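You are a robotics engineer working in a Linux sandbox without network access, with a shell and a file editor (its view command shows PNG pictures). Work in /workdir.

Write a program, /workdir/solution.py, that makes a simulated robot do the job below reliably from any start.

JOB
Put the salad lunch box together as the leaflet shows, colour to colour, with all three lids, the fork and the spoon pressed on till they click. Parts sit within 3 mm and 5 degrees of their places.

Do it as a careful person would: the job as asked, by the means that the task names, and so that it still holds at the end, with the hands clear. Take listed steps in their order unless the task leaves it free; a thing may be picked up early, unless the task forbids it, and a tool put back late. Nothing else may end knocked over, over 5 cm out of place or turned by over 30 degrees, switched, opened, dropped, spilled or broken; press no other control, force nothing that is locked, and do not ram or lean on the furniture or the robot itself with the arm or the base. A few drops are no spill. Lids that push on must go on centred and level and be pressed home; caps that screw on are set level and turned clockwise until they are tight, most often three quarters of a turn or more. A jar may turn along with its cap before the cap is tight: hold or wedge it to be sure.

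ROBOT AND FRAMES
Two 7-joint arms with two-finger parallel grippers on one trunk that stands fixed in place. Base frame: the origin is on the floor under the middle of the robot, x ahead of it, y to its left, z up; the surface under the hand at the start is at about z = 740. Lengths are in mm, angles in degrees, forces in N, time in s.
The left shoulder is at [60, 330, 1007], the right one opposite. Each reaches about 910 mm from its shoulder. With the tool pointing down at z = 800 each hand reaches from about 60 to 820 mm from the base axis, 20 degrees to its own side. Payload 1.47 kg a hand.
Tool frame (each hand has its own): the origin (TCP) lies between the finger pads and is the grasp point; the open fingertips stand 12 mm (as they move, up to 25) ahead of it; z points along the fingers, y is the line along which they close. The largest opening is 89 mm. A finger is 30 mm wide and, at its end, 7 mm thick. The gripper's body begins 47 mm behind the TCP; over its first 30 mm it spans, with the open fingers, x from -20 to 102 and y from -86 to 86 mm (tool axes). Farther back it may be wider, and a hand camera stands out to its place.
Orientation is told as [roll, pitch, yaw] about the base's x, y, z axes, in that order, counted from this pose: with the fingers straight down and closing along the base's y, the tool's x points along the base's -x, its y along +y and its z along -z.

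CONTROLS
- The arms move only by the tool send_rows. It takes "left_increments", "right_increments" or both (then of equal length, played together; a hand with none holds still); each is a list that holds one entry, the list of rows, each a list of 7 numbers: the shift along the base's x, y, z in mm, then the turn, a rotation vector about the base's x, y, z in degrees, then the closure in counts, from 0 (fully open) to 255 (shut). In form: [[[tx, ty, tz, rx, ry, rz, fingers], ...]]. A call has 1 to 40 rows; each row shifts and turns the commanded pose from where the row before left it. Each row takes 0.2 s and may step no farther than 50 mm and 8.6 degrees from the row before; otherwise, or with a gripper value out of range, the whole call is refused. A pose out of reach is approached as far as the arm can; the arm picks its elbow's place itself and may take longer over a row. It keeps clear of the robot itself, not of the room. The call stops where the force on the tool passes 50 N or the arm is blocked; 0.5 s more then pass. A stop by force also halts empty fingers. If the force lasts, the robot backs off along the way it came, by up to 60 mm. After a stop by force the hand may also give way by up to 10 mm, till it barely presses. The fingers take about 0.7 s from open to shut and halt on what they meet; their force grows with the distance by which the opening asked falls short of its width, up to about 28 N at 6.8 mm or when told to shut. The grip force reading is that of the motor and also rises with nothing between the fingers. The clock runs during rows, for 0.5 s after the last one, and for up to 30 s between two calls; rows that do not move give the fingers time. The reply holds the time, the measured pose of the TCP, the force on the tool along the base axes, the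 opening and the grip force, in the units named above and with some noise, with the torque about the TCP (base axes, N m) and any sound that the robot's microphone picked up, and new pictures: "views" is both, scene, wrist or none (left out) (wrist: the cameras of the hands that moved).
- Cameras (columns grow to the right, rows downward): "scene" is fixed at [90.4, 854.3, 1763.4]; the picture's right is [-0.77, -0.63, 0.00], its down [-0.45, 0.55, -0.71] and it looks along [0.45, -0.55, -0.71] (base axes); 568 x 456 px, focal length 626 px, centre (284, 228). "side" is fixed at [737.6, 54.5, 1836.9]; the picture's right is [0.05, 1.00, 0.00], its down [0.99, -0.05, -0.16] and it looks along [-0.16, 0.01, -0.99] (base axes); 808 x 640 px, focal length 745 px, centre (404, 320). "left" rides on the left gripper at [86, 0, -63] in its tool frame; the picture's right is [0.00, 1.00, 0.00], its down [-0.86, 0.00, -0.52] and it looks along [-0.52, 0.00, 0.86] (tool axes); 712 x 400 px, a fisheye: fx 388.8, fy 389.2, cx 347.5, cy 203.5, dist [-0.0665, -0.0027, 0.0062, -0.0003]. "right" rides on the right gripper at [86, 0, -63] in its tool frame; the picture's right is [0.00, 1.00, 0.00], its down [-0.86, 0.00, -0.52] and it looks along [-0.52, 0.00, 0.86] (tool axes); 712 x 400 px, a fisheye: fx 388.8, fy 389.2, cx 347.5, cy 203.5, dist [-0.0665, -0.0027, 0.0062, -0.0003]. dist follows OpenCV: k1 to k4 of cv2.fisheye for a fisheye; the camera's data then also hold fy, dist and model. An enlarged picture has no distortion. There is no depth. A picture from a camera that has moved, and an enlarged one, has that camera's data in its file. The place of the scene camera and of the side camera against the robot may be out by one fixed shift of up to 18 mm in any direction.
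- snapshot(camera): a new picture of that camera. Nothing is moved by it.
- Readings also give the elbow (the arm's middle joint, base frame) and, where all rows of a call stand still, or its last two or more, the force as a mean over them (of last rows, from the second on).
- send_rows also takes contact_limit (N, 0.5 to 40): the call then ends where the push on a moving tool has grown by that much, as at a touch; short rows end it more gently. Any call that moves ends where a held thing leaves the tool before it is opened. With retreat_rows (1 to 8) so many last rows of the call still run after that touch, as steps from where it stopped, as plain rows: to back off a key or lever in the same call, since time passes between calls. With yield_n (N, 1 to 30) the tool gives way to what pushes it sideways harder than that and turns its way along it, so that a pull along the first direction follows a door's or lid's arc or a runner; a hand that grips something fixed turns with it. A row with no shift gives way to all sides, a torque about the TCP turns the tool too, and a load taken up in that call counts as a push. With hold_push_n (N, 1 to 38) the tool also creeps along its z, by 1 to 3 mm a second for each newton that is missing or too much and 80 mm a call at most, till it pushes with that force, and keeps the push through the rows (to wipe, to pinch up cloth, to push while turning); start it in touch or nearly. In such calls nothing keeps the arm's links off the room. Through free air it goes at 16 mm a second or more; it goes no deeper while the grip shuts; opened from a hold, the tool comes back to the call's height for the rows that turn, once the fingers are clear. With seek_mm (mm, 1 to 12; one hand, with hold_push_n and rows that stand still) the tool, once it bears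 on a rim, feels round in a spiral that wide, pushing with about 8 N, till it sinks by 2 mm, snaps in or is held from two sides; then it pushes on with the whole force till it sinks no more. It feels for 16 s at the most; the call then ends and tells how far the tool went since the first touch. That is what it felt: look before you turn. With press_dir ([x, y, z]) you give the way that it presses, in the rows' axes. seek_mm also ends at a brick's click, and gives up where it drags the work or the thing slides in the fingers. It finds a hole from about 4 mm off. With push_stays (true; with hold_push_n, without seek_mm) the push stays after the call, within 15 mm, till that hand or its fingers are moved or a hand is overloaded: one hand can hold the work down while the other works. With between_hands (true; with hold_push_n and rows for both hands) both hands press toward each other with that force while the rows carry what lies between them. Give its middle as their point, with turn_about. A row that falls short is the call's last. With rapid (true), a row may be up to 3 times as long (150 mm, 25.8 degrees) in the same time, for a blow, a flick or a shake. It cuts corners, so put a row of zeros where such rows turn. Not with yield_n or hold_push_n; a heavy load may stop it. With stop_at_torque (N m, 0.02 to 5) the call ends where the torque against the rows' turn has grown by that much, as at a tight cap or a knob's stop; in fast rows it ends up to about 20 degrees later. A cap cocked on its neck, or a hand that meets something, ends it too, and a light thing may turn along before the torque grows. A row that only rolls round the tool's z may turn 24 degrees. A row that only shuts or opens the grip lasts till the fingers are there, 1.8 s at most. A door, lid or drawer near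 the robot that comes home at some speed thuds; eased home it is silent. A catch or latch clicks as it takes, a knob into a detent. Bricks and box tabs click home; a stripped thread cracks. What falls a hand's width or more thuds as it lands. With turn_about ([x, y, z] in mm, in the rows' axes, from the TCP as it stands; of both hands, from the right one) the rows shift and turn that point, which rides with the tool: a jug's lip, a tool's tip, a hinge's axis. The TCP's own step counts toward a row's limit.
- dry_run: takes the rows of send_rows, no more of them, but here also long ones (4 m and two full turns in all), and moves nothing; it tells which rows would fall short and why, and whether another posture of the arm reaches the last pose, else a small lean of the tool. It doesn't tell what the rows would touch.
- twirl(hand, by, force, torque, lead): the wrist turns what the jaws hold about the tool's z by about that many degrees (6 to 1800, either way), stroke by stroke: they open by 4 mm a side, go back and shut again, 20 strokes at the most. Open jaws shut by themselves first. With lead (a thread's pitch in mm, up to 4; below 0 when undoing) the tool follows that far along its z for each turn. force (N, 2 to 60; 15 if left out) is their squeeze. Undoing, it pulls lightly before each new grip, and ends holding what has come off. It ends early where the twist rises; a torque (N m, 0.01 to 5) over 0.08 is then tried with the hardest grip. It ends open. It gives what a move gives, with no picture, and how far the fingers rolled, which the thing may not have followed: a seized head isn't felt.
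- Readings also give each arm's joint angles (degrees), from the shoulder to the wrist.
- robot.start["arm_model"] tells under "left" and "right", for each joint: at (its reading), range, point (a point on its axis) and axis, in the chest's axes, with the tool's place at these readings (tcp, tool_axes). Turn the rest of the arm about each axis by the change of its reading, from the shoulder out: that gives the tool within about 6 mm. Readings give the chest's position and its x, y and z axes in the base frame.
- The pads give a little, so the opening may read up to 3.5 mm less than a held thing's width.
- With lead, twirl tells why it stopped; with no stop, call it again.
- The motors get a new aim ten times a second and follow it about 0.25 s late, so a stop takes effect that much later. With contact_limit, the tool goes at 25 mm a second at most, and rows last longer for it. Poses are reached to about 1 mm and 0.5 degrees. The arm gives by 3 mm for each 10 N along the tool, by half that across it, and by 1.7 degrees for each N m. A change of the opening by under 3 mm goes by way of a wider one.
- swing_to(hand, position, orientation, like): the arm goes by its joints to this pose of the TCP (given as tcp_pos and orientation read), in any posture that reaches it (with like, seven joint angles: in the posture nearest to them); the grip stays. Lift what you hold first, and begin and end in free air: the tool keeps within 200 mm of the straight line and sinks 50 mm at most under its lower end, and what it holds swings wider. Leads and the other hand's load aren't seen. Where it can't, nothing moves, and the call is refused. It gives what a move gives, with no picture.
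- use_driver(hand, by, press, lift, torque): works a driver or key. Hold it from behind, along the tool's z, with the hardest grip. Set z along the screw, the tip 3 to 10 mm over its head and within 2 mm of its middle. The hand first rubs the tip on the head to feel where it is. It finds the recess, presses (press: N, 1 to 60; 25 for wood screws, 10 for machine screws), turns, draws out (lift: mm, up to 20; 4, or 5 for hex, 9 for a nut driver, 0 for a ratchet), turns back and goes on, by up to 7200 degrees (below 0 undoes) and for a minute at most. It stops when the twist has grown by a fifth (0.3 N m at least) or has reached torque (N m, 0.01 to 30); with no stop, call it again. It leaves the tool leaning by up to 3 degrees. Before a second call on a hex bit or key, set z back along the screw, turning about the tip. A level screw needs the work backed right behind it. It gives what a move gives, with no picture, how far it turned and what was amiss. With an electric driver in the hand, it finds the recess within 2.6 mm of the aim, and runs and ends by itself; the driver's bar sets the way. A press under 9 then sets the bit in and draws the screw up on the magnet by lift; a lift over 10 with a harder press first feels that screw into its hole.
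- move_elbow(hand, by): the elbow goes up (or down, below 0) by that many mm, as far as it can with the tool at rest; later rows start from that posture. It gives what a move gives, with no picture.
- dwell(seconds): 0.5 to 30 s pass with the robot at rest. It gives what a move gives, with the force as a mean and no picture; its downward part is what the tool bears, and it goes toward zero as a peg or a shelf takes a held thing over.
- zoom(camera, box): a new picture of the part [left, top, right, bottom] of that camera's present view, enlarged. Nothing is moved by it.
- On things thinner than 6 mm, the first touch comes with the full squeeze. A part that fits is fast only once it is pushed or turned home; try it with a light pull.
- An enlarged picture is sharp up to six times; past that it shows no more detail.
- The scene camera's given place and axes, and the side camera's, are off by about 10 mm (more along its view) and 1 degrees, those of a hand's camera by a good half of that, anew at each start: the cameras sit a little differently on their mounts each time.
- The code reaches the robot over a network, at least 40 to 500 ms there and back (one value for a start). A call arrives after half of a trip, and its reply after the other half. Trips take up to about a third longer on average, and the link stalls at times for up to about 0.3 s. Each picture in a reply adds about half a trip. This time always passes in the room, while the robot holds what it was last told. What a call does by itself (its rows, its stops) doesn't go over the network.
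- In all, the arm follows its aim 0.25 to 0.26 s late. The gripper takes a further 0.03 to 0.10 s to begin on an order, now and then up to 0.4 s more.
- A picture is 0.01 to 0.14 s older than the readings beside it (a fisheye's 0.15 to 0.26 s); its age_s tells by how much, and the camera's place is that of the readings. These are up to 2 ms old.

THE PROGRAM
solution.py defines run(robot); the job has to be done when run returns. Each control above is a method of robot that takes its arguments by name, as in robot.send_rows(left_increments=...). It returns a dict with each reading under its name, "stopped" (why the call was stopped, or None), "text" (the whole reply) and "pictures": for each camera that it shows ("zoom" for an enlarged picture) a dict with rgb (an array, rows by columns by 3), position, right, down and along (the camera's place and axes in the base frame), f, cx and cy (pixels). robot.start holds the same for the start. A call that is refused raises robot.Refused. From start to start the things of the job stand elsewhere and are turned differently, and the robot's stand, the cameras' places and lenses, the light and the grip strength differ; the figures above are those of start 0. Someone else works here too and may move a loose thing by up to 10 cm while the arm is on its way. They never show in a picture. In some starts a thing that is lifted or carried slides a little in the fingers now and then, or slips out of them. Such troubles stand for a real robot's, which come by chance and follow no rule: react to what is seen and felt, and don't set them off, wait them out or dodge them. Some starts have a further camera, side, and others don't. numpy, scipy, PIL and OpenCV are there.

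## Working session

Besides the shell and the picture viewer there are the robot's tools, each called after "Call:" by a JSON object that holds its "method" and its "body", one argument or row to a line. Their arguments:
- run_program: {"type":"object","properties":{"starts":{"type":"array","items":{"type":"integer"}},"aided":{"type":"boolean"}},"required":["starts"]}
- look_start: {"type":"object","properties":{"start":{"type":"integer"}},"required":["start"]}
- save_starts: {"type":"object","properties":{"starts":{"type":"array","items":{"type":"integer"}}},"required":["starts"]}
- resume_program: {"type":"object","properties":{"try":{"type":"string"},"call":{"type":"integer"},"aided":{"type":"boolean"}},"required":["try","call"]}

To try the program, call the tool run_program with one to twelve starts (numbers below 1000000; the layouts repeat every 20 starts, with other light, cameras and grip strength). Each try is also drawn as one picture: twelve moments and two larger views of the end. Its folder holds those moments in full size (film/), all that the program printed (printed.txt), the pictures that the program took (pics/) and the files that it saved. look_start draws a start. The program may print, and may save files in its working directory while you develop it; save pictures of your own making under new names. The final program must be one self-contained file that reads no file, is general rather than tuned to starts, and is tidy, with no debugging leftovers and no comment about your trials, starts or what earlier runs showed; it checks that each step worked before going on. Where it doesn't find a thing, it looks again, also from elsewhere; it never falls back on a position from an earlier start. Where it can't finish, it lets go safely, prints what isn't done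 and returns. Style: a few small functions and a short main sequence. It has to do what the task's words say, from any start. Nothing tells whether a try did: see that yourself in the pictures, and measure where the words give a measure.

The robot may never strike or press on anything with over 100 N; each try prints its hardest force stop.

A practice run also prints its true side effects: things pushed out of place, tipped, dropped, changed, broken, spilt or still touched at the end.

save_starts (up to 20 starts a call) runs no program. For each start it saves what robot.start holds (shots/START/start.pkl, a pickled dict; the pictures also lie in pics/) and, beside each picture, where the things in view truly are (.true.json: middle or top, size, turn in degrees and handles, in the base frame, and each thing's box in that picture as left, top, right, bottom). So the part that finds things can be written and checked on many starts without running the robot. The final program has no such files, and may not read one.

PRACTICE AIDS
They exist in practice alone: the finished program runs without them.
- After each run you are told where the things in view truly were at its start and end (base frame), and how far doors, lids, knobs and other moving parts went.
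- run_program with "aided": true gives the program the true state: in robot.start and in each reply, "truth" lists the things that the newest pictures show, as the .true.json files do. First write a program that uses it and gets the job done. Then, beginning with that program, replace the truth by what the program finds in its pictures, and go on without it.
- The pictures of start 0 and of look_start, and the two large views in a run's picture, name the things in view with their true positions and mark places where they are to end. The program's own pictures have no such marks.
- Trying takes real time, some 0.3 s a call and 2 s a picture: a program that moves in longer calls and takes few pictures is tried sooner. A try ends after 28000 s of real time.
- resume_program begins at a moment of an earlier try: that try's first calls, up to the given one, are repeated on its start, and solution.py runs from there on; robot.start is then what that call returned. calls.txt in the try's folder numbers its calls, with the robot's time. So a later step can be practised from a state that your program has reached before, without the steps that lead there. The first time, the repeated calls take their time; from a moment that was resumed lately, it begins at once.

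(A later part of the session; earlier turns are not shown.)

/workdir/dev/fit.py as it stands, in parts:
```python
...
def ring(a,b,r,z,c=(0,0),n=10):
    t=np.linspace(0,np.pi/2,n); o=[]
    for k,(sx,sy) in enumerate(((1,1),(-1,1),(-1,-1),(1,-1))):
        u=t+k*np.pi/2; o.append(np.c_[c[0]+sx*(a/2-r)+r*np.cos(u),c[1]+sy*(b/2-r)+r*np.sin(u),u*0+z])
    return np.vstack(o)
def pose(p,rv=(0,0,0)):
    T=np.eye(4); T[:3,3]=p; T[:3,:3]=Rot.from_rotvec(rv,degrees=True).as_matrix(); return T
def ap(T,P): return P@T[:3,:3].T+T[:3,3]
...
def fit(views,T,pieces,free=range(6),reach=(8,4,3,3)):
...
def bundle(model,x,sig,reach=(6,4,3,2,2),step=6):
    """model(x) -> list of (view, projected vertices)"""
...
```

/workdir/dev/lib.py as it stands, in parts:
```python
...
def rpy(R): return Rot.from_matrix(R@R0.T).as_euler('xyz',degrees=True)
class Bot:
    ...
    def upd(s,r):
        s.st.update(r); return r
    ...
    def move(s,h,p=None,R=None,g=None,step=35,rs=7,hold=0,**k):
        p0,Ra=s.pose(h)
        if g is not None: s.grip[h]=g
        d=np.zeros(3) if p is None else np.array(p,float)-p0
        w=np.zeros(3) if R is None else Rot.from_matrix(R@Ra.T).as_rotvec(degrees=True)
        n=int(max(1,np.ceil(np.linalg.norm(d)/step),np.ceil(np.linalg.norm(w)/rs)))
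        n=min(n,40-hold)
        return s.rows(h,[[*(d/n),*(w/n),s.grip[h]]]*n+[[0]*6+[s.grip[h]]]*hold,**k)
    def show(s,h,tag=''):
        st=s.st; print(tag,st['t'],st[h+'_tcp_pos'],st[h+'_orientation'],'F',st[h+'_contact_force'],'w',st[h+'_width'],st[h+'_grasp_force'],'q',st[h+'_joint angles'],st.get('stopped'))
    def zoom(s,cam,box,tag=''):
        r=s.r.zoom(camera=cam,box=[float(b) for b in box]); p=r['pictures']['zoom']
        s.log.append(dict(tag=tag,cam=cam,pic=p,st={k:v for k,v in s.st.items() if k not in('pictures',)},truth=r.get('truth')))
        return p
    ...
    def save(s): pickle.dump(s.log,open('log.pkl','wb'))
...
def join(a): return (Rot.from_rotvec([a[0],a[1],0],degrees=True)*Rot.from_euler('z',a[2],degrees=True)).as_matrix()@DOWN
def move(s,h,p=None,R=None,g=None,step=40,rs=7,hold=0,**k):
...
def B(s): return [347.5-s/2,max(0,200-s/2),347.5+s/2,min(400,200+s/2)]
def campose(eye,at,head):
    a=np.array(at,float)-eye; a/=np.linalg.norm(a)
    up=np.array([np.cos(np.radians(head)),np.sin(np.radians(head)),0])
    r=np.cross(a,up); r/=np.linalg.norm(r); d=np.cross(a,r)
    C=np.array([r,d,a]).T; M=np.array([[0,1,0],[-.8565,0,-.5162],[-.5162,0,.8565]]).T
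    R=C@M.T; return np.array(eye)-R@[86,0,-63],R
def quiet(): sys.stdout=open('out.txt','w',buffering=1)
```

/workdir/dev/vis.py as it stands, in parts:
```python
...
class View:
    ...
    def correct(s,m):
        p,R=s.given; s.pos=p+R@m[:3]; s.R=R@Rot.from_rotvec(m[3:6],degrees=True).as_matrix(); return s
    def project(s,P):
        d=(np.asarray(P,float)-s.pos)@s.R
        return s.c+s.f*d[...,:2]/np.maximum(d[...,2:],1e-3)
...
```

View /tmp/m.png

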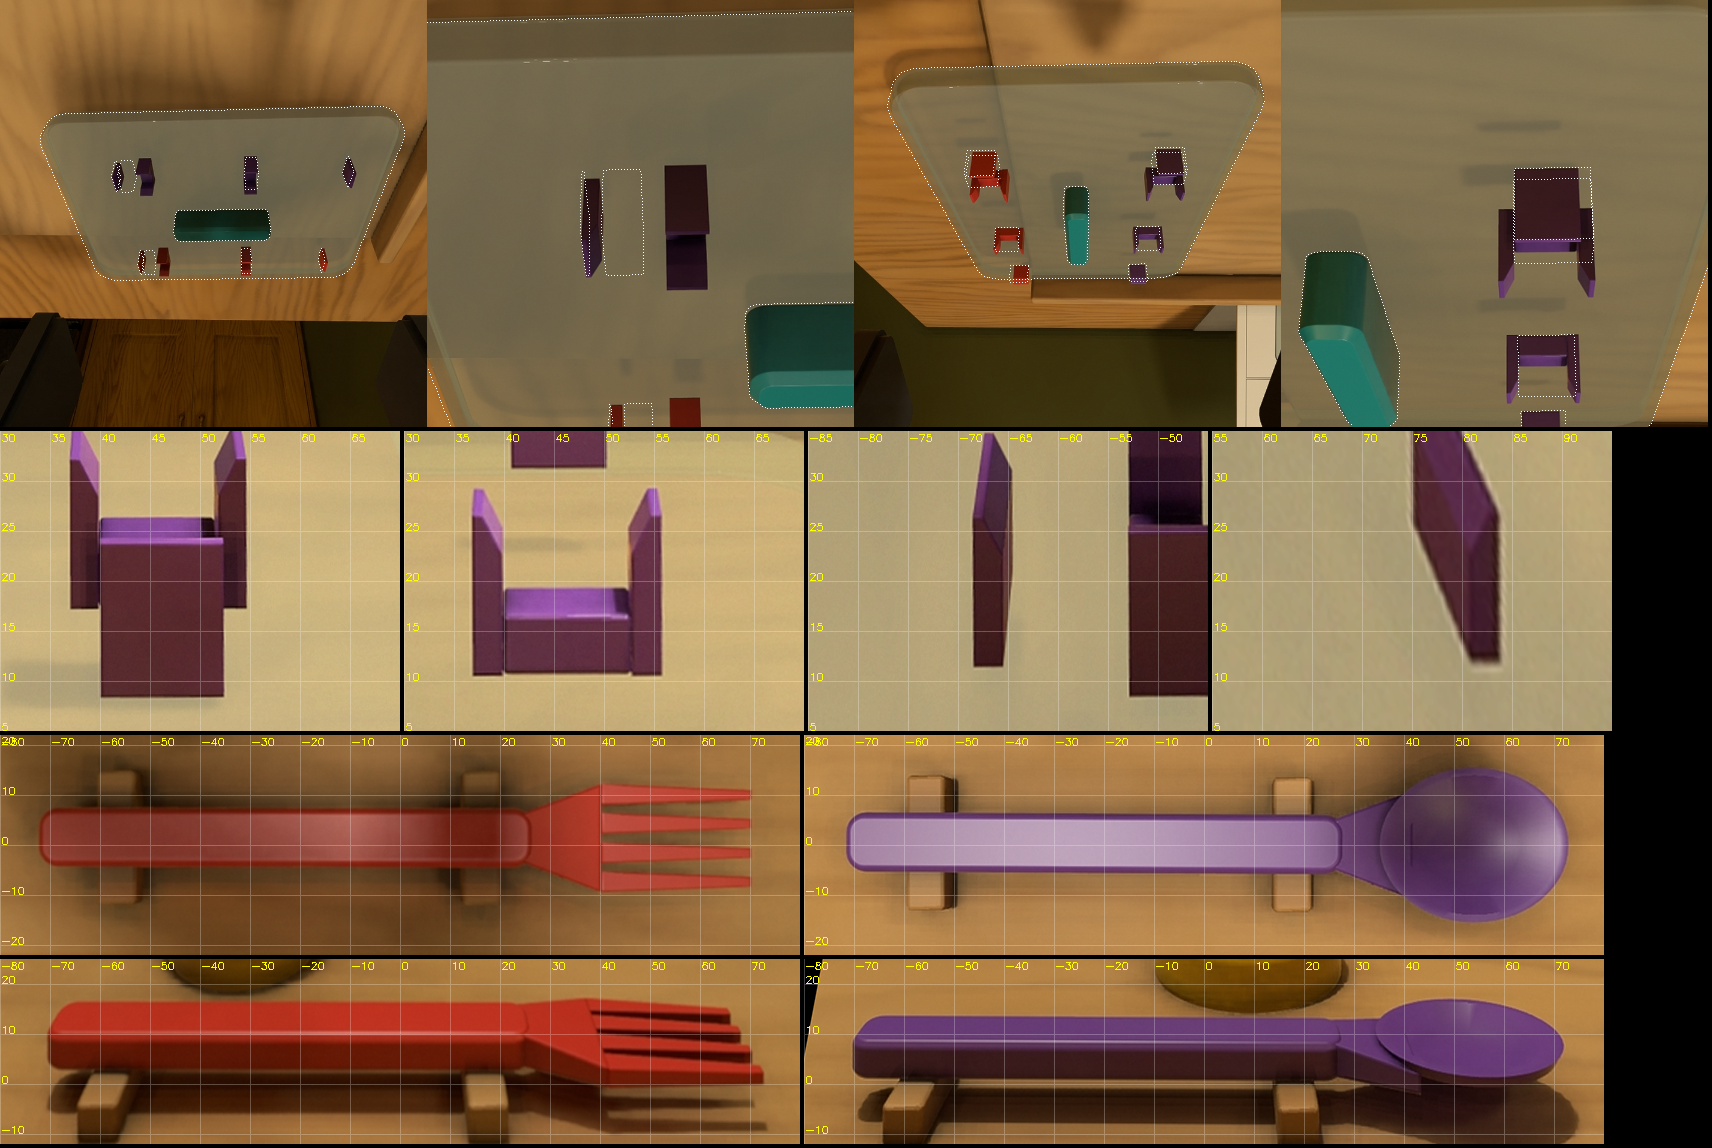

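```bash
cd /workdir; cat > solution.py <<'E'
import sys; sys.path.insert(0,'/workdir/dev')
from lib import *
def stretch(s,p,R):
    A=p-246.8*R[:,2]-[60,330*s,1007]; a=A@R[:,2]; return np.hypot(a,np.linalg.norm(A-a*R[:,2])-76)
def run(robot):
    b=Bot(robot); quiet()
    tub=np.array([t for t in robot.start['truth'] if t['name']=='lunch tub'][0]['centre'])+[0,0,20]
    for h,s in (('left',1),('right',-1)):
        p,R=campose([450,s*400,1170],[450,s*400,750],0)
        b.upd(robot.swing_to(hand=h,position=p.tolist(),orientation=rpy(R).tolist(),like=[0,0,0,110,0,40,0])); b.show(h,'swing')
    for h,s in (('left',1),('right',-1)):
        out=tub-[60,330*s,0]; out[2]=0; out/=np.linalg.norm(out); az=np.degrees(np.arctan2(out[1],out[0]))
        for k,(head,lean,d) in enumerate(((0,30,420),(0,20,260),(-70,10,300),(-130,5,300),(70,10,300),(130,5,300),(0,55,300),(50,35,250),(-50,35,380),(0,25,300))):
            while True:
                R=join([out[1]*lean,-out[0]*lean,az+head]); p=tub-R@(np.array([86,0,-63.])+d*np.array([-.516,0,.857]))
                if stretch(s,p,R)<635: break
                lean+=2
            b.upd(robot.swing_to(hand=h,position=p.tolist(),orientation=rpy(R).tolist(),like=[-s*az,20,0,90,0,60,head*s]))
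            b.upd(robot.dwell(seconds=1)); b.show(h,f'{head} {lean}'); b.zoom(h,B(400),'cal')
        for by in (-60,-60,-60):
            b.upd(robot.move_elbow(hand=h,by=by)); b.upd(robot.dwell(seconds=1)); b.show(h,'elbow'); b.zoom(h,B(400),'elbow')
        b.move(h,g=200,hold=3); b.zoom(h,[267,220,427,380],'fingers'); b.move(h,g=0)
        p,R=campose([450,s*400,1170],[450,s*400,750],0); b.move(h,p,R); b.show(h,'park')
    b.save()
E
```

```text
(no output)
```

Call:
{"method": "run_program", "body": {
  "starts": [17,9],
  "aided": true
}}

```text
start 17: the program ran to its end; ended at 144 s after 88 calls; force stops 0; side effects: none; picture: runs/007_start17/film.png
truly, at the start (base frame, mm): freezer pack middle [702.0, 282.0, 761.0], turned 0.0 degrees; freezer pack middle [608.0, 535.0, 761.0], turned -68.0 degrees; drain grid middle [464.0, 402.0, 765.0], turned 168.0 degrees; long divider middle [679.0, -49.0, 778.0], turned -90.0 degrees; short divider middle [667.0, 477.0, 778.0], turned 0.0 degrees; dressing pot middle [597.0, 367.0, 774.0], turned -170.0 degrees; crouton pot middle [532.0, 191.0, 774.0], turned -14.0 degrees; dressing lid middle [396.0, 154.0, 747.0], turned 59.0 degrees; crouton lid middle [543.0, -40.0, 759.0], turned 1.0 degrees; lunch box lid middle [645.0, -279.0, 767.0], turned 2.0 degrees; lunch fork middle [479.0, 149.0, 764.0], turned -90.0 degrees; lunch spoon middle [479.0, -30.0, 764.0], turned -90.0 degrees; lunch board middle [617.0, 112.0, 759.0], turned -90.0 degrees; lunch tub middle [677.0, 112.0, 785.0], turned -90.0 degrees
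truly, at the end (base frame, mm): freezer pack middle [702.0, 282.0, 761.0], turned 0.0 degrees; freezer pack middle [608.0, 535.0, 761.0], turned -68.0 degrees; drain grid middle [464.0, 402.0, 765.0], turned 168.0 degrees; long divider middle [679.0, -49.0, 778.0], turned -90.0 degrees; short divider middle [667.0, 477.0, 778.0], turned 0.0 degrees; dressing pot middle [597.0, 367.0, 774.0], turned -170.0 degrees; crouton pot middle [532.0, 191.0, 774.0], turned -14.0 degrees; dressing lid middle [396.0, 154.0, 747.0], turned 59.0 degrees; crouton lid middle [543.0, -40.0, 759.0], turned 1.0 degrees; lunch box lid middle [645.0, -279.0, 767.0], turned 2.0 degrees; lunch fork middle [479.0, 149.0, 764.0], turned -90.0 degrees; lunch spoon middle [479.0, -30.0, 764.0], turned -90.0 degrees

start 9: the program ran to its end; ended at 126 s after 88 calls; force stops 0; side effects: none; picture: runs/007_start9/film.png
truly, at the start (base frame, mm): freezer pack middle [752.0, 182.0, 761.0], turned 0.0 degrees; freezer pack middle [752.0, 264.0, 761.0], turned 0.0 degrees; drain grid middle [526.0, 324.0, 765.0], turned -10.0 degrees; long divider middle [729.0, -150.0, 778.0], turned -90.0 degrees; short divider middle [717.0, 377.0, 778.0], turned 0.0 degrees; dressing pot middle [660.0, 323.0, 774.0], turned 177.0 degrees; crouton pot middle [724.0, -208.0, 774.0], turned -60.0 degrees; dressing lid middle [478.0, 184.0, 753.0], turned 163.0 degrees; crouton lid middle [435.0, -39.0, 747.0], turned 140.0 degrees; lunch box lid middle [697.0, -390.0, 767.0], turned 12.0 degrees; lunch fork middle [529.0, 49.0, 764.0], turned -90.0 degrees; lunch spoon middle [529.0, -131.0, 764.0], turned -90.0 degrees; lunch board middle [667.0, 12.0, 759.0], turned -90.0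 degrees; lunch tub middle [727.0, 12.0, 785.0], turned -90.0 degrees
truly, at the end (base frame, mm): freezer pack middle [752.0, 182.0, 761.0], turned 0.0 degrees; freezer pack middle [752.0, 264.0, 761.0], turned 0.0 degrees; drain grid middle [526.0, 324.0, 765.0], turned -10.0 degrees; long divider middle [729.0, -150.0, 778.0], turned -90.0 degrees; short divider middle [717.0, 377.0, 778.0], turned 0.0 degrees; dressing pot middle [660.0, 323.0, 774.0], turned 177.0 degrees; crouton pot middle [724.0, -208.0, 774.0], turned -60.0 degrees; dressing lid middle [478.0, 184.0, 753.0], turned 163.0 degrees; crouton lid middle [435.0, -39.0, 747.0], turned 140.0 degrees; lunch box lid middle [697.0, -390.0, 767.0], turned 12.0 degrees; lunch fork middle [529.0, 49.0, 764.0], turned -90.0 degrees; lunch spoon middle [529.0, -131.0, 764.0], turned -90.0 degrees; green napkin middle [400.0, 683.0, 760.0], its own corners [[421.0, 668.0, 740.0], [383.0, 562.0, 741.0], [446.0, 643.0, 751.0], [382.0, 827.0, 741.0]], 18% lying open
```

```bash
cd /workdir; cat > dev/kin.py <<'E'
import sys; sys.path.insert(0,'/workdir/dev')
from fit import *; from lib import ori
S=pickle.load(open('shots/17/start.pkl','rb'))
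def fk(h,q):
    m=S['arm_model'][h]; p=np.array(m['tcp']); R=np.array(m['tool_axes']).T
    for i in range(6,-1,-1):
        Q=Rot.from_rotvec(np.array(m['axis'][i])*(q[i]-m['at'][i]),degrees=True).as_matrix(); c=np.array(m['point'][i]); p=c+Q@(p-c); R=Q@R
    T=np.eye(4); T[:3,:3]=R; T[:3,3]=p+[0,0,1007]; return T
for d in sys.argv[1:]:
  L=pickle.load(open(d+'/log.pkl','rb')); tub=[t for t in L[0]['truth'] if t['name']=='lunch tub'][0]['centre']; print(d,tub)
  for h in ('left','right'):
    LL=[l for l in L if l['cam']==h and l['tag']!='fingers']; VV=[View(l['pic']) for l in LL]; G=[v.given for v in VV]
    def setv(x):
        for l,v,g in zip(LL,VV,G):
            q=np.array(l['st'][h+'_joint angles']); D=fk(h,q+x[6:13])@np.linalg.inv(fk(h,q))
            v.given=(ap(D,g[0]),D[:3,:3]@g[1]); v.correct(x[:6])
    def pieces(x):
        a,b,r,w,rx,ry,rd,rz=x[17:25]
        return [ring(a,b,r,66),ring(a-2*w,b-2*w,r-w,66)]+[np.vstack([ring(rd,rd,rd/2,z,(s*rx,ry)) for z in (3,rz)]) for s in (1,-1)]
    def model(x):
        setv(x); T=pose(x[13:16],[0,0,x[16]]); P=pieces(x)
        return [(v,v.project(ap(T,p))) for k,v in enumerate(VV) for p in P]
    def coarse(x):
        T=pose([*tub[:2],752]); p=np.vstack([ring(160,220,16,z) for z in (0,66)])
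        return [(v,v.correct(x).project(ap(T,p))) for v in VV]
    m,_,_=bundle(coarse,np.zeros(6),[5,5,5,1,1,1],reach=(30,20,12,8,5,3))
    x=np.r_[m,np.zeros(7),tub[0],tub[1],752,0,160,220,16,3,39,-67.3,50,9]
    for sj in (1e-4,0.3):
        x,m,per=bundle(model,x,np.r_[[3]*6,1e-4,[sj]*5,1e-4,[3]*12],reach=(4,3,2,2))
        print(h,m.round(3),x[:6].round(2),x[6:13].round(3),x[13:17].round(2),x[17:].round(2))
        if sj<.1:
            setv(x)
            print(np.array([show(fit([v],pose(x[13:16],[0,0,x[16]]),pieces(x),free=(0,1,2,5),reach=(4,3,2))[0])[[0,1,2,5]]-x[13:17] for v in VV]).T.round(2))
E
python3 dev/kin.py runs/007_start17 runs/007_start9 2>&1 | grep -v -i warn; cut -c1-200 runs/007_start17/out.txt | sed 's/F \[.*\] w/w/' | sed -n 3,16p
```

```text
runs/007_start17 [677.0, 112.0, 785.0]
left 0.27 [ 0.54 -0.1  -5.94  0.83 -0.56 -0.3 ] [ 0. -0. -0. -0.  0.  0. -0.] [677.01 112.06 751.98   0.19] [157.22 214.48  12.68   2.66  39.03 -67.18  47.67  12.87]
[[-0.1  -0.15  0.15 -0.14 -0.38 -0.02 -0.09  0.03  0.04  0.02  0.06  0.06  0.05]
 [ 0.23 -0.05  0.08  0.08  0.11  0.06  0.25  0.29  0.14 -0.12 -0.07 -0.11 -0.06]
 [-0.34 -0.19 -0.25  0.21 -0.14  0.53  0.2   0.2  -0.24 -0.08 -0.02 -0.01 -0.01]
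 [-0.05 -0.01 -0.06  0.03  0.01 -0.02 -0.01 -0.02 -0.02  0.    0.02  0.01  0.  ]]
left 0.25 [ 0.51  0.1  -5.6   0.85 -0.55 -0.32] [ 0.     0.007 -0.012 -0.008  0.011  0.02  -0.   ] [676.92 112.2  752.     0.23] [156.96 214.12  12.64   2.65  39.18 -67.2   47.8   12.87]
right 0.17 [-3.59 -4.23  1.   -0.72 -0.49  0.04] [ 0.  0.  0.  0. -0.  0.  0.] [677.62 111.99 750.97  -0.36] [154.56 214.66  13.35  -0.    39.07 -67.72  49.7   10.07]
[[ 0.08  0.08  0.14 -0.17  0.04  0.03 -0.1  -0.13  0.1  -0.08 -0.03 -0.05 -0.08]
 [-0.01  0.2   0.18 -0.06  0.1  -0.07 -0.03 -0.    0.09 -0.05 -0.02 -0.05 -0.04]
 [-0.1  -0.14 -0.39  0.08  0.09  0.06  0.2   0.16  0.3  -0.09 -0.   -0.08 -0.1 ]
 [ 0.01 -0.02  0.03 -0.01 -0.01 -0.02  0.03  0.07  0.04 -0.02 -0.02 -0.02 -0.02]]
right 0.148 [-3.6  -4.22  1.09 -0.71 -0.48  0.07] [ 0.    -0.     0.004  0.014  0.003  0.017  0.   ] [677.45 111.94 750.73  -0.38] [154.57 214.67  13.34   0.    39.07 -67.72  49.71  10.08]
runs/007_start9 [727.0, 12.0, 785.0]
left 0.561 [ 5.28 -5.59  6.52  0.58 -0.9  -1.99] [ 0.  0. -0.  0.  0. -0.  0.] [727.39  11.86 751.83   1.47] [160.09 219.4   14.2    2.58  39.83 -68.77  48.82   8.95]
[[-0.79  0.05 -0.38 -0.17  1.   -0.84  0.07  0.44 -0.15  0.07  0.07  0.13  0.08]
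 [ 0.26  0.24 -0.52  0.16 -0.29  1.94 -0.34  0.03 -1.02  0.57  0.62  0.56  0.5 ]
 [ 3.58  0.06  0.17  0.59  0.62  2.43 -0.06  1.89 -0.35 -0.64 -0.67 -0.77 -0.79]
 [-0.06 -0.1  -0.22 -0.14 -0.04 -0.39  0.15 -0.32 -0.13 -0.09 -0.1  -0.08 -0.08]]
left 0.542 [ 5.35 -6.13  6.4   0.5  -0.95 -1.94] [ 0.     0.1    0.031 -0.023 -0.03  -0.073  0.   ] [727.74  11.6  750.74   1.37] [160.52 219.95  13.64   2.65  39.91 -69.06  48.81   9.12]
right 0.142 [ -1.88   4.32 -11.56   0.31  -0.2   -0.13] [-0. -0. -0. -0.  0. -0. -0.] [726.73  12.11 751.    -0.16] [154.39 214.39  13.27   0.    39.05 -67.66  49.76  10.14]
[[-0.19 -0.03  0.02  0.02  0.23  0.17 -0.08  0.01 -0.    0.02 -0.    0.06  0.02]
 [-0.08  0.04  0.07  0.12 -0.06 -0.17  0.02  0.07 -0.06 -0.02 -0.   -0.02 -0.03]
 [-0.15  0.27  0.01 -0.27 -0.15 -0.34  0.16 -0.09  0.13 -0.03 -0.03 -0.01  0.01]
 [ 0.03 -0.    0.01 -0.03  0.02  0.02 -0.01  0.06 -0.01  0.01  0.01  0.01  0.01]]
right 0.142 [ -1.9    4.18 -11.36   0.29  -0.2   -0.14] [-0.    -0.023  0.003  0.004  0.007 -0.018 -0.   ] [726.86  12.27 751.26  -0.15] [154.32 214.3   13.26   0.    39.03 -67.62  49.76  10.14]
0 30 10.5 [643.7, 124.0, 1127.2] [-0.1, 30.2, 160.5] w 88.8 0.1 q [9.7, 5.1, 10.3, 96.4, -1.5, 48.4, 0.9] None
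0 20 14.3 [668.2, 115.2, 971.8] [0.0, 20.1, 160.7] w 88.8 0.0 q [30.9, 20.3, -13.1, 97.3, 6.7, 42.9, -4.1] None
-70 10 18.8 [645.9, 55.1, 1000.0] [-9.4, 3.5, 90.4] w 88.8 0.1 q [25.6, 26.8, -0.2, 78.5, -1.0, 64.8, -63.5] None
-130 5 23.4 [601.8, 82.8, 994.8] [-3.8, -3.4, 30.6] w 88.8 0.1 q [21.4, 19.7, 4.1, 88.2, -2.2, 67.1, -123.5] None
70 10 30.4 [688.5, 176.6, 1000.3] [9.5, 3.3, -129.2] w 88.8 0.0 q [15.9, 26.7, -3.5, 78.6, 3.1, 64.8, 62.4] None
130 5 35.0 [637.0, 181.7, 994.7] [3.9, -3.1, -69.7] w 88.8 0.1 q [16.7, 19.9, -2.9, 87.9, 1.5, 67.2, 123.9] None
0 55 40.8 [564.2, 151.7, 972.5] [0.1, 55.0, 160.6] w 88.8 0.1 q [16.1, -2.0, 3.0, 150.1, -1.2, -23.1, 1.0] None
50 35 45.0 [627.6, 164.8, 944.9] [28.2, 21.5, -143.8] w 88.8 0.1 q [54.9, 9.9, -37.5, 126.0, 28.4, 12.4, 24.4] None
-50 35 49.4 [561.9, 63.5, 1060.7] [-28.1, 21.5, 105.1] w 88.8 0.1 q [37.7, -5.4, -8.5, 121.4, -12.7, 30.0, -31.3] None
0 25 53.5 [659.0, 118.7, 1010.5] [0.1, 24.9, 160.5] w 88.8 0.1 q [7.1, 13.9, 13.5, 101.9, -4.9, 39.7, 3.1] None
elbow 58.0 [658.4, 118.7, 1009.8] [0.1, 24.9, 160.5] w 88.8 0.1 q [-42.8, 42.5, 82.2, 98.2, -56.4, 57.0, 32.7] None
elbow 61.7 [658.3, 118.5, 1009.8] [0.1, 24.9, 160.5] w 88.8 0.1 q [-42.9, 58.2, 94.7, 96.7, -73.0, 70.4, 38.3] None
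elbow 65.4 [658.4, 118.6, 1010.0] [0.1, 24.9, 160.5] w 88.8 0.0 q [-40.1, 72.3, 105.3, 96.2, -86.4, 83.5, 40.3] None
park 73.0 [408.3, 399.5, 1072.0] [0.1, 31.3, 179.8] w 88.4 0.1 q [-102.1, 94.4, 142.4, 143.4, -70.6, 100.7, 43.0] None
```

```bash
cd /workdir; ls; ls dev runs shots/0 shots/0/pics; cat dev/lib.py dev/vis.py dev/fit.py
```

```text
dev
pics
runs
shots
solution.py
start0
dev:
__pycache__
cal.py
fit.py
kin.py
lib.py
m17.pkl
meas.py
ml.py
mont.py
vis.py

runs:
002_start17
003_start17
004_start17
005_start17
005_start19
005_start6
006_start17
007_start17
007_start9

shots/0:
pics
start.pkl

shots/0/pics:
000_left.json
000_left.png
000_left.true.json
000_right.json
000_right.png
000_right.true.json
000_scene.json
000_scene.png
000_scene.true.json
000_side.json
000_side.png
000_side.true.json
import numpy as np, pickle, os, sys, time
from scipy.spatial.transform import Rotation as Rot
R0=np.diag([-1.,1,-1])
def ori(r,p,y): return Rot.from_euler('xyz',[r,p,y],degrees=True).as_matrix()@R0
def rpy(R): return Rot.from_matrix(R@R0.T).as_euler('xyz',degrees=True)
class Bot:
    def __init__(s,robot):
        s.r=robot; s.st=dict(robot.start); s.grip={'left':0,'right':0}; s.log=[]
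    def upd(s,r):
        s.st.update(r); return r
    def pose(s,h): return np.array(s.st[h+'_tcp_pos']), ori(*s.st[h+'_orientation'])
    def rows(s,h,rows,**k):
        return s.upd(s.r.send_rows(**{h+'_increments':[[[float(x) for x in r] for r in rows]]},**k))
    def move(s,h,p=None,R=None,g=None,step=35,rs=7,hold=0,**k):
        p0,Ra=s.pose(h)
        if g is not None: s.grip[h]=g
        d=np.zeros(3) if p is None else np.array(p,float)-p0
        w=np.zeros(3) if R is None else Rot.from_matrix(R@Ra.T).as_rotvec(degrees=True)
        n=int(max(1,np.ceil(np.linalg.norm(d)/step),np.ceil(np.linalg.norm(w)/rs)))
        n=min(n,40-hold)
        return s.rows(h,[[*(d/n),*(w/n),s.grip[h]]]*n+[[0]*6+[s.grip[h]]]*hold,**k)
    def show(s,h,tag=''):
        st=s.st; print(tag,st['t'],st[h+'_tcp_pos'],st[h+'_orientation'],'F',st[h+'_contact_force'],'w',st[h+'_width'],st[h+'_grasp_force'],'q',st[h+'_joint angles'],st.get('stopped'))
    def zoom(s,cam,box,tag=''):
        r=s.r.zoom(camera=cam,box=[float(b) for b in box]); p=r['pictures']['zoom']
        s.log.append(dict(tag=tag,cam=cam,pic=p,st={k:v for k,v in s.st.items() if k not in('pictures',)},truth=r.get('truth')))
        return p
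    def snap(s,cam,tag=''):
        r=s.r.snapshot(camera=cam); p=r['pictures'][cam]
        s.log.append(dict(tag=tag,cam=cam,pic=p,st={k:v for k,v in s.st.items() if k not in('pictures',)},truth=r.get('truth')))
        return p
    def view(s,h,P,dist,R):
        c=np.array([86,0,-63.]); a=np.array([-0.516,0,0.857])
        p=np.array(P,float)-R@(c+a*dist)
        s.move(h,p,R,hold=1); s.show(h,'view')
    def save(s): pickle.dump(s.log,open('log.pkl','wb'))
DOWN=np.diag([1.,-1,-1])
def split(R):
    z=R[:,2]; ax=np.cross([0,0,-1.],z); n=np.linalg.norm(ax)
    v=ax/max(n,1e-9)*np.degrees(np.arctan2(n,-z[2]))
    x=Rot.from_rotvec(-v,degrees=True).apply(R[:,0])
    return np.array([v[0],v[1],np.degrees(np.arctan2(x[1],x[0]))])
def join(a): return (Rot.from_rotvec([a[0],a[1],0],degrees=True)*Rot.from_euler('z',a[2],degrees=True)).as_matrix()@DOWN
def move(s,h,p=None,R=None,g=None,step=40,rs=7,hold=0,**k):
    p0,Ra=s.pose(h)
    if g is not None: s.grip[h]=g
    d=np.zeros(3) if p is None else np.array(p,float)-p0
    a0=split(Ra); a1=a0 if R is None else split(R)
    n=int(max(1,np.ceil(np.linalg.norm(d)/step),np.ceil(np.linalg.norm(a1-a0)/rs)))
    Rs=[join(a0+(a1-a0)*i/n) for i in range(n+1)]
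    rows=[[*(d/n),*Rot.from_matrix(Rs[i+1]@Rs[i].T).as_rotvec(degrees=True),s.grip[h]] for i in range(n)]+[[0]*6+[s.grip[h]]]*hold
    for i in range(0,len(rows),40): r=s.rows(h,rows[i:i+40],**k)
    return r
Bot.move=move
def B(s): return [347.5-s/2,max(0,200-s/2),347.5+s/2,min(400,200+s/2)]
def campose(eye,at,head):
    a=np.array(at,float)-eye; a/=np.linalg.norm(a)
    up=np.array([np.cos(np.radians(head)),np.sin(np.radians(head)),0])
    r=np.cross(a,up); r/=np.linalg.norm(r); d=np.cross(a,r)
    C=np.array([r,d,a]).T; M=np.array([[0,1,0],[-.8565,0,-.5162],[-.5162,0,.8565]]).T
    R=C@M.T; return np.array(eye)-R@[86,0,-63],R
def quiet(): sys.stdout=open('out.txt','w',buffering=1)
import numpy as np, cv2, pickle, time
from scipy.spatial.transform import Rotation as Rot
from scipy.optimize import least_squares
class View:
    def __init__(s,pic,mount=np.zeros(6)):
        s.rgb=pic['rgb']; s.f=pic['f']; s.c=np.array([pic['cx'],pic['cy']])-0.5
        U,_,V=np.linalg.svd(np.array([pic['right'],pic['down'],pic['along']]).T)
        s.given=(np.array(pic['position'],float),U@V); s.correct(mount)
    def correct(s,m):
        p,R=s.given; s.pos=p+R@m[:3]; s.R=R@Rot.from_rotvec(m[3:6],degrees=True).as_matrix(); return s
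    def project(s,P):
        d=(np.asarray(P,float)-s.pos)@s.R
        return s.c+s.f*d[...,:2]/np.maximum(d[...,2:],1e-3)
    def rays(s,px):
        px=np.asarray(px,float); d=np.concatenate([(px-s.c)/s.f,np.ones(px.shape[:-1]+(1,))],-1)@s.R.T
        return d/np.linalg.norm(d,axis=-1,keepdims=True)
    def at(s,px,z,ax=2):
        d=s.rays(px); return s.pos+d*((z-s.pos[ax])/d[...,ax:ax+1])
    def plan(s,G,interp=cv2.INTER_LINEAR):
        m=s.project(G).astype(np.float32); return cv2.remap(s.rgb,m[...,0],m[...,1],interp)
def grid(c,half,z,res=1.0):
    a=np.arange(-half,half,res); X,Y=np.meshgrid(c[0]-a,c[1]-a,indexing='ij'); return np.stack([X,Y,X*0+z],-1)
def texture(im):
    g=np.log(cv2.cvtColor(im,cv2.COLOR_RGB2GRAY).astype(np.float32)+8)
    g=cv2.GaussianBlur(g,(0,0),0.8)-cv2.GaussianBlur(g,(0,0),5)
    return np.clip(128+g*800,0,255).astype(np.uint8)
def solve(views,px,ok,m0):
    def res(m,full=False):
        D=np.stack([v.correct(m).rays(p) for v,p in zip(views,px)]); O=np.stack([v.pos for v in views])[:,None]
        A=(np.eye(3)-D[...,None]*D[...,None,:])*ok[...,None,None]
        X=np.linalg.solve(A.sum(0),(A@O[...,None]).sum(0))[...,0]
        r=(A@(X-O)[...,None])[...,0][ok]*300/np.linalg.norm(X-O,axis=-1)[ok][:,None]
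        return (r,X) if full else np.r_[r.ravel(),m[:3]/100]
    s=least_squares(res,m0,loss='cauchy',f_scale=1.0,bounds=(-25,25)); s=least_squares(res,s.x,loss='cauchy',f_scale=0.2)
    return s.x,*res(s.x,True)
def calibrate(views,c,verbose=True):
    m=np.zeros(6)
    for it,reach in enumerate((26,6)):
        G=grid(c,200,750); ims=[texture(v.correct(m).plan(G)) for v in views]
        h=14; mask=np.zeros(ims[0].shape,np.uint8); e=h+reach+1; mask[e:-e,e:-e]=1
        pts=cv2.goodFeaturesToTrack(ims[0],250,0.001,14,mask=mask,blockSize=11)[:,0].astype(int)
        px=np.zeros((len(views),len(pts),2)); ok=np.zeros(px.shape[:2],bool)
        for j,(u,v) in enumerate(pts):
            T=ims[0][v-h:v+h+1,u-h:u+h+1]
            for i,im in enumerate(ims):
                S=cv2.matchTemplate(im[v-h-reach:v+h+reach+1,u-h-reach:u+h+reach+1],T,cv2.TM_CCOEFF_NORMED)
                _,best,_,(a,b)=cv2.minMaxLoc(S)
                if best<0.75 or not(0<a<2*reach and 0<b<2*reach): continue
                pk=lambda l,c,r:0.5*(l-r)/(l-2*c+r)
                P=G[v,u]-[b-reach+pk(*S[b-1:b+2,a]),a-reach+pk(*S[b,a-1:a+2]),0]
                px[i,j]=views[i].project(P); ok[i,j]=True
        k=ok.sum(0)>=3; m,r,X=solve(views,px[:,k],ok[:,k],m)
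        if verbose: print(it,k.sum(),ok[:,k].sum(1),m.round(2),'med',np.median(np.linalg.norm(r,axis=1)).round(3),'z',np.percentile(X[:,2],[10,25,50,75,90]).round(2))
    return m
if __name__=='__main__':
    L=pickle.load(open('/workdir/runs/004_start17/log.pkl','rb')); M={}
    for h,c in (('left',(520,230)),('right',(520,-150))):
        vs=[View(l['pic']) for l in L if l['tag']=='cal' and l['cam']==h]
        t=time.time(); M[h]=calibrate(vs,c); print(time.time()-t)
        for sub in ([0,1,2,4],[0,1,4],[0,2,3,5],[0,1,3]): print(sub); calibrate([vs[i] for i in sub],c)
    pickle.dump(M,open('/workdir/dev/m17.pkl','wb'))
import sys; sys.path.insert(0,'/workdir/dev')
from vis import *
np.set_printoptions(suppress=True,linewidth=200)
def ring(a,b,r,z,c=(0,0),n=10):
    t=np.linspace(0,np.pi/2,n); o=[]
    for k,(sx,sy) in enumerate(((1,1),(-1,1),(-1,-1),(1,-1))):
        u=t+k*np.pi/2; o.append(np.c_[c[0]+sx*(a/2-r)+r*np.cos(u),c[1]+sy*(b/2-r)+r*np.sin(u),u*0+z])
    return np.vstack(o)
def pose(p,rv=(0,0,0)):
    T=np.eye(4); T[:3,3]=p; T[:3,:3]=Rot.from_rotvec(rv,degrees=True).as_matrix(); return T
def ap(T,P): return P@T[:3,:3].T+T[:3,3]
def samples(v,T,P,step=6):
    q=v.project(ap(T,P)); i=cv2.convexHull(q.astype(np.float32),returnPoints=False)[:,0]; j=np.roll(i,-1)
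    e=q[j]-q[i]; l=np.linalg.norm(e,axis=1); cum=np.r_[0,np.cumsum(l)]
    s=np.arange(step/2,cum[-1],step); k=np.searchsorted(cum,s)-1; f=((s-cum[k])/l[k])[:,None]
    n=np.c_[e[k,1],-e[k,0]]/l[k,None]
    return P[i[k]]*(1-f)+P[j[k]]*f,n
def edges(v,q,n,R):
    if not hasattr(v,'sm'): v.sm=cv2.GaussianBlur(v.rgb.astype(np.float32),(0,0),0.8)
    o=np.arange(-R-1,R+1.1,0.5); m=(q[:,None]+o[None,:,None]*n[:,None]).astype(np.float32)
    p=cv2.remap(v.sm,m[...,0],m[...,1],cv2.INTER_CUBIC); g=np.linalg.norm(p[:,2:]-p[:,:-2],axis=-1); o=o[1:-1]
    pk=(g[:,1:-1]>g[:,:-2])&(g[:,1:-1]>=g[:,2:]); k=(g[:,1:-1]*pk*np.exp(-(o[1:-1]/R)**2)).argmax(1)+1; r=np.arange(len(q))
    a,b,c=g[r,k-1],g[r,k],g[r,k+1]; d=o[k]+0.25*(a-c)/np.minimum(a-2*b+c,-1e-6)
    ok=pk[r,k-1]&(b>3)&(m.min((1,2))>1)&(m.max((1,2))<710)
    return d,ok
def fit(views,T,pieces,free=range(6),reach=(8,4,3,3)):
    free=list(free)
    for R in reach:
        J=[];r=[]
        for v in views:
            for P in pieces:
                X,n=samples(v,T,P); q=v.project(ap(T,X)); d,ok=edges(v,q,n,R)
                J.append(np.stack([((v.project(ap(T@pose(e[:3],e[3:]),X))-q)*n).sum(1)/.01 for e in np.eye(6)[free]*.01],1)[ok]); r.append(d[ok])
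        J=np.vstack(J); r=np.concatenate(r); x=np.zeros(len(free))
        for it in range(8):
            w=1/(1+((r-J@x)/(R/5))**2); x=np.linalg.solve(J.T@(J*w[:,None])+1e-3*np.eye(len(free)),J.T@(w*r))
        e=np.zeros(6); e[free]=x; T=T@pose(e[:3],e[3:])
    return T,np.median(abs(r)),len(r)
def show(T): return np.r_[T[:3,3],Rot.from_matrix(T[:3,:3]).as_rotvec(degrees=True)].round(2)
def hull_samples(q,step=6):
    i=cv2.convexHull(q.astype(np.float32),returnPoints=False)[:,0]; j=np.roll(i,-1)
    e=q[j]-q[i]; l=np.linalg.norm(e,axis=1); cum=np.r_[0,np.cumsum(l)]
    s=np.arange(step/2,min(cum[-1],20000),step); k=np.searchsorted(cum,s)-1; f=((s-cum[k])/l[k])[:,None]
    return i[k],j[k],f,np.c_[e[k,1],-e[k,0]]/l[k,None]
def bundle(model,x,sig,reach=(6,4,3,2,2),step=6):
    """model(x) -> list of (view, projected vertices)"""
    x=np.array(x,float); x0=x.copy(); sig=np.array(sig,float)*np.ones(len(x))
    for R in reach:
        S=[];r=[]
        for v,q in model(x):
            i,j,f,n=hull_samples(q,step); p=q[i]*(1-f)+q[j]*f; d,ok=edges(v,p,n,R); S.append((i[ok],j[ok],f[ok],n[ok])); r.append(d[ok])
        per=[round(float(np.median(abs(a))),2) if len(a) else None for a in r]; r=np.concatenate(r)
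        F=lambda x:np.concatenate([((q[i]*(1-f)+q[j]*f)*n).sum(1) for (v,q),(i,j,f,n) in zip(model(x),S)])
        f0=F(x); J=np.stack([(F(x+e*.01)-f0)/.01 for e in np.eye(len(x))],1); dx=np.zeros(len(x))
        for it in range(8):
            w=1/(1+((r-J@dx)/(R/5))**2); dx=np.linalg.solve(J.T@(J*w[:,None])+np.diag(1/sig**2),J.T@(w*r)-(x-x0)/sig**2)
        x+=dx
    return x,np.median(abs(r)),per
def overlay(model,x,scale=1.0,cols=3):
    ims={}
    for v,q in model(x):
        im=ims.setdefault(id(v),cv2.resize(np.ascontiguousarray(v.rgb[...,::-1]),None,fx=scale,fy=scale))
        i,j,f,n=hull_samples(q,5)
        for p in (q[i]*(1-f)+q[j]*f+.5)*scale-.5:
            if 0<=p.min() and p.max()<712*scale-1: im[int(round(p[1])),int(round(p[0]))]=(255,255,255)
    ims=list(ims.values())
    while len(ims)%cols: ims.append(ims[0]*0)
    cv2.imwrite('/tmp/m.png',np.vstack([np.hstack(ims[i:i+cols]) for i in range(0,len(ims),cols)]))
```

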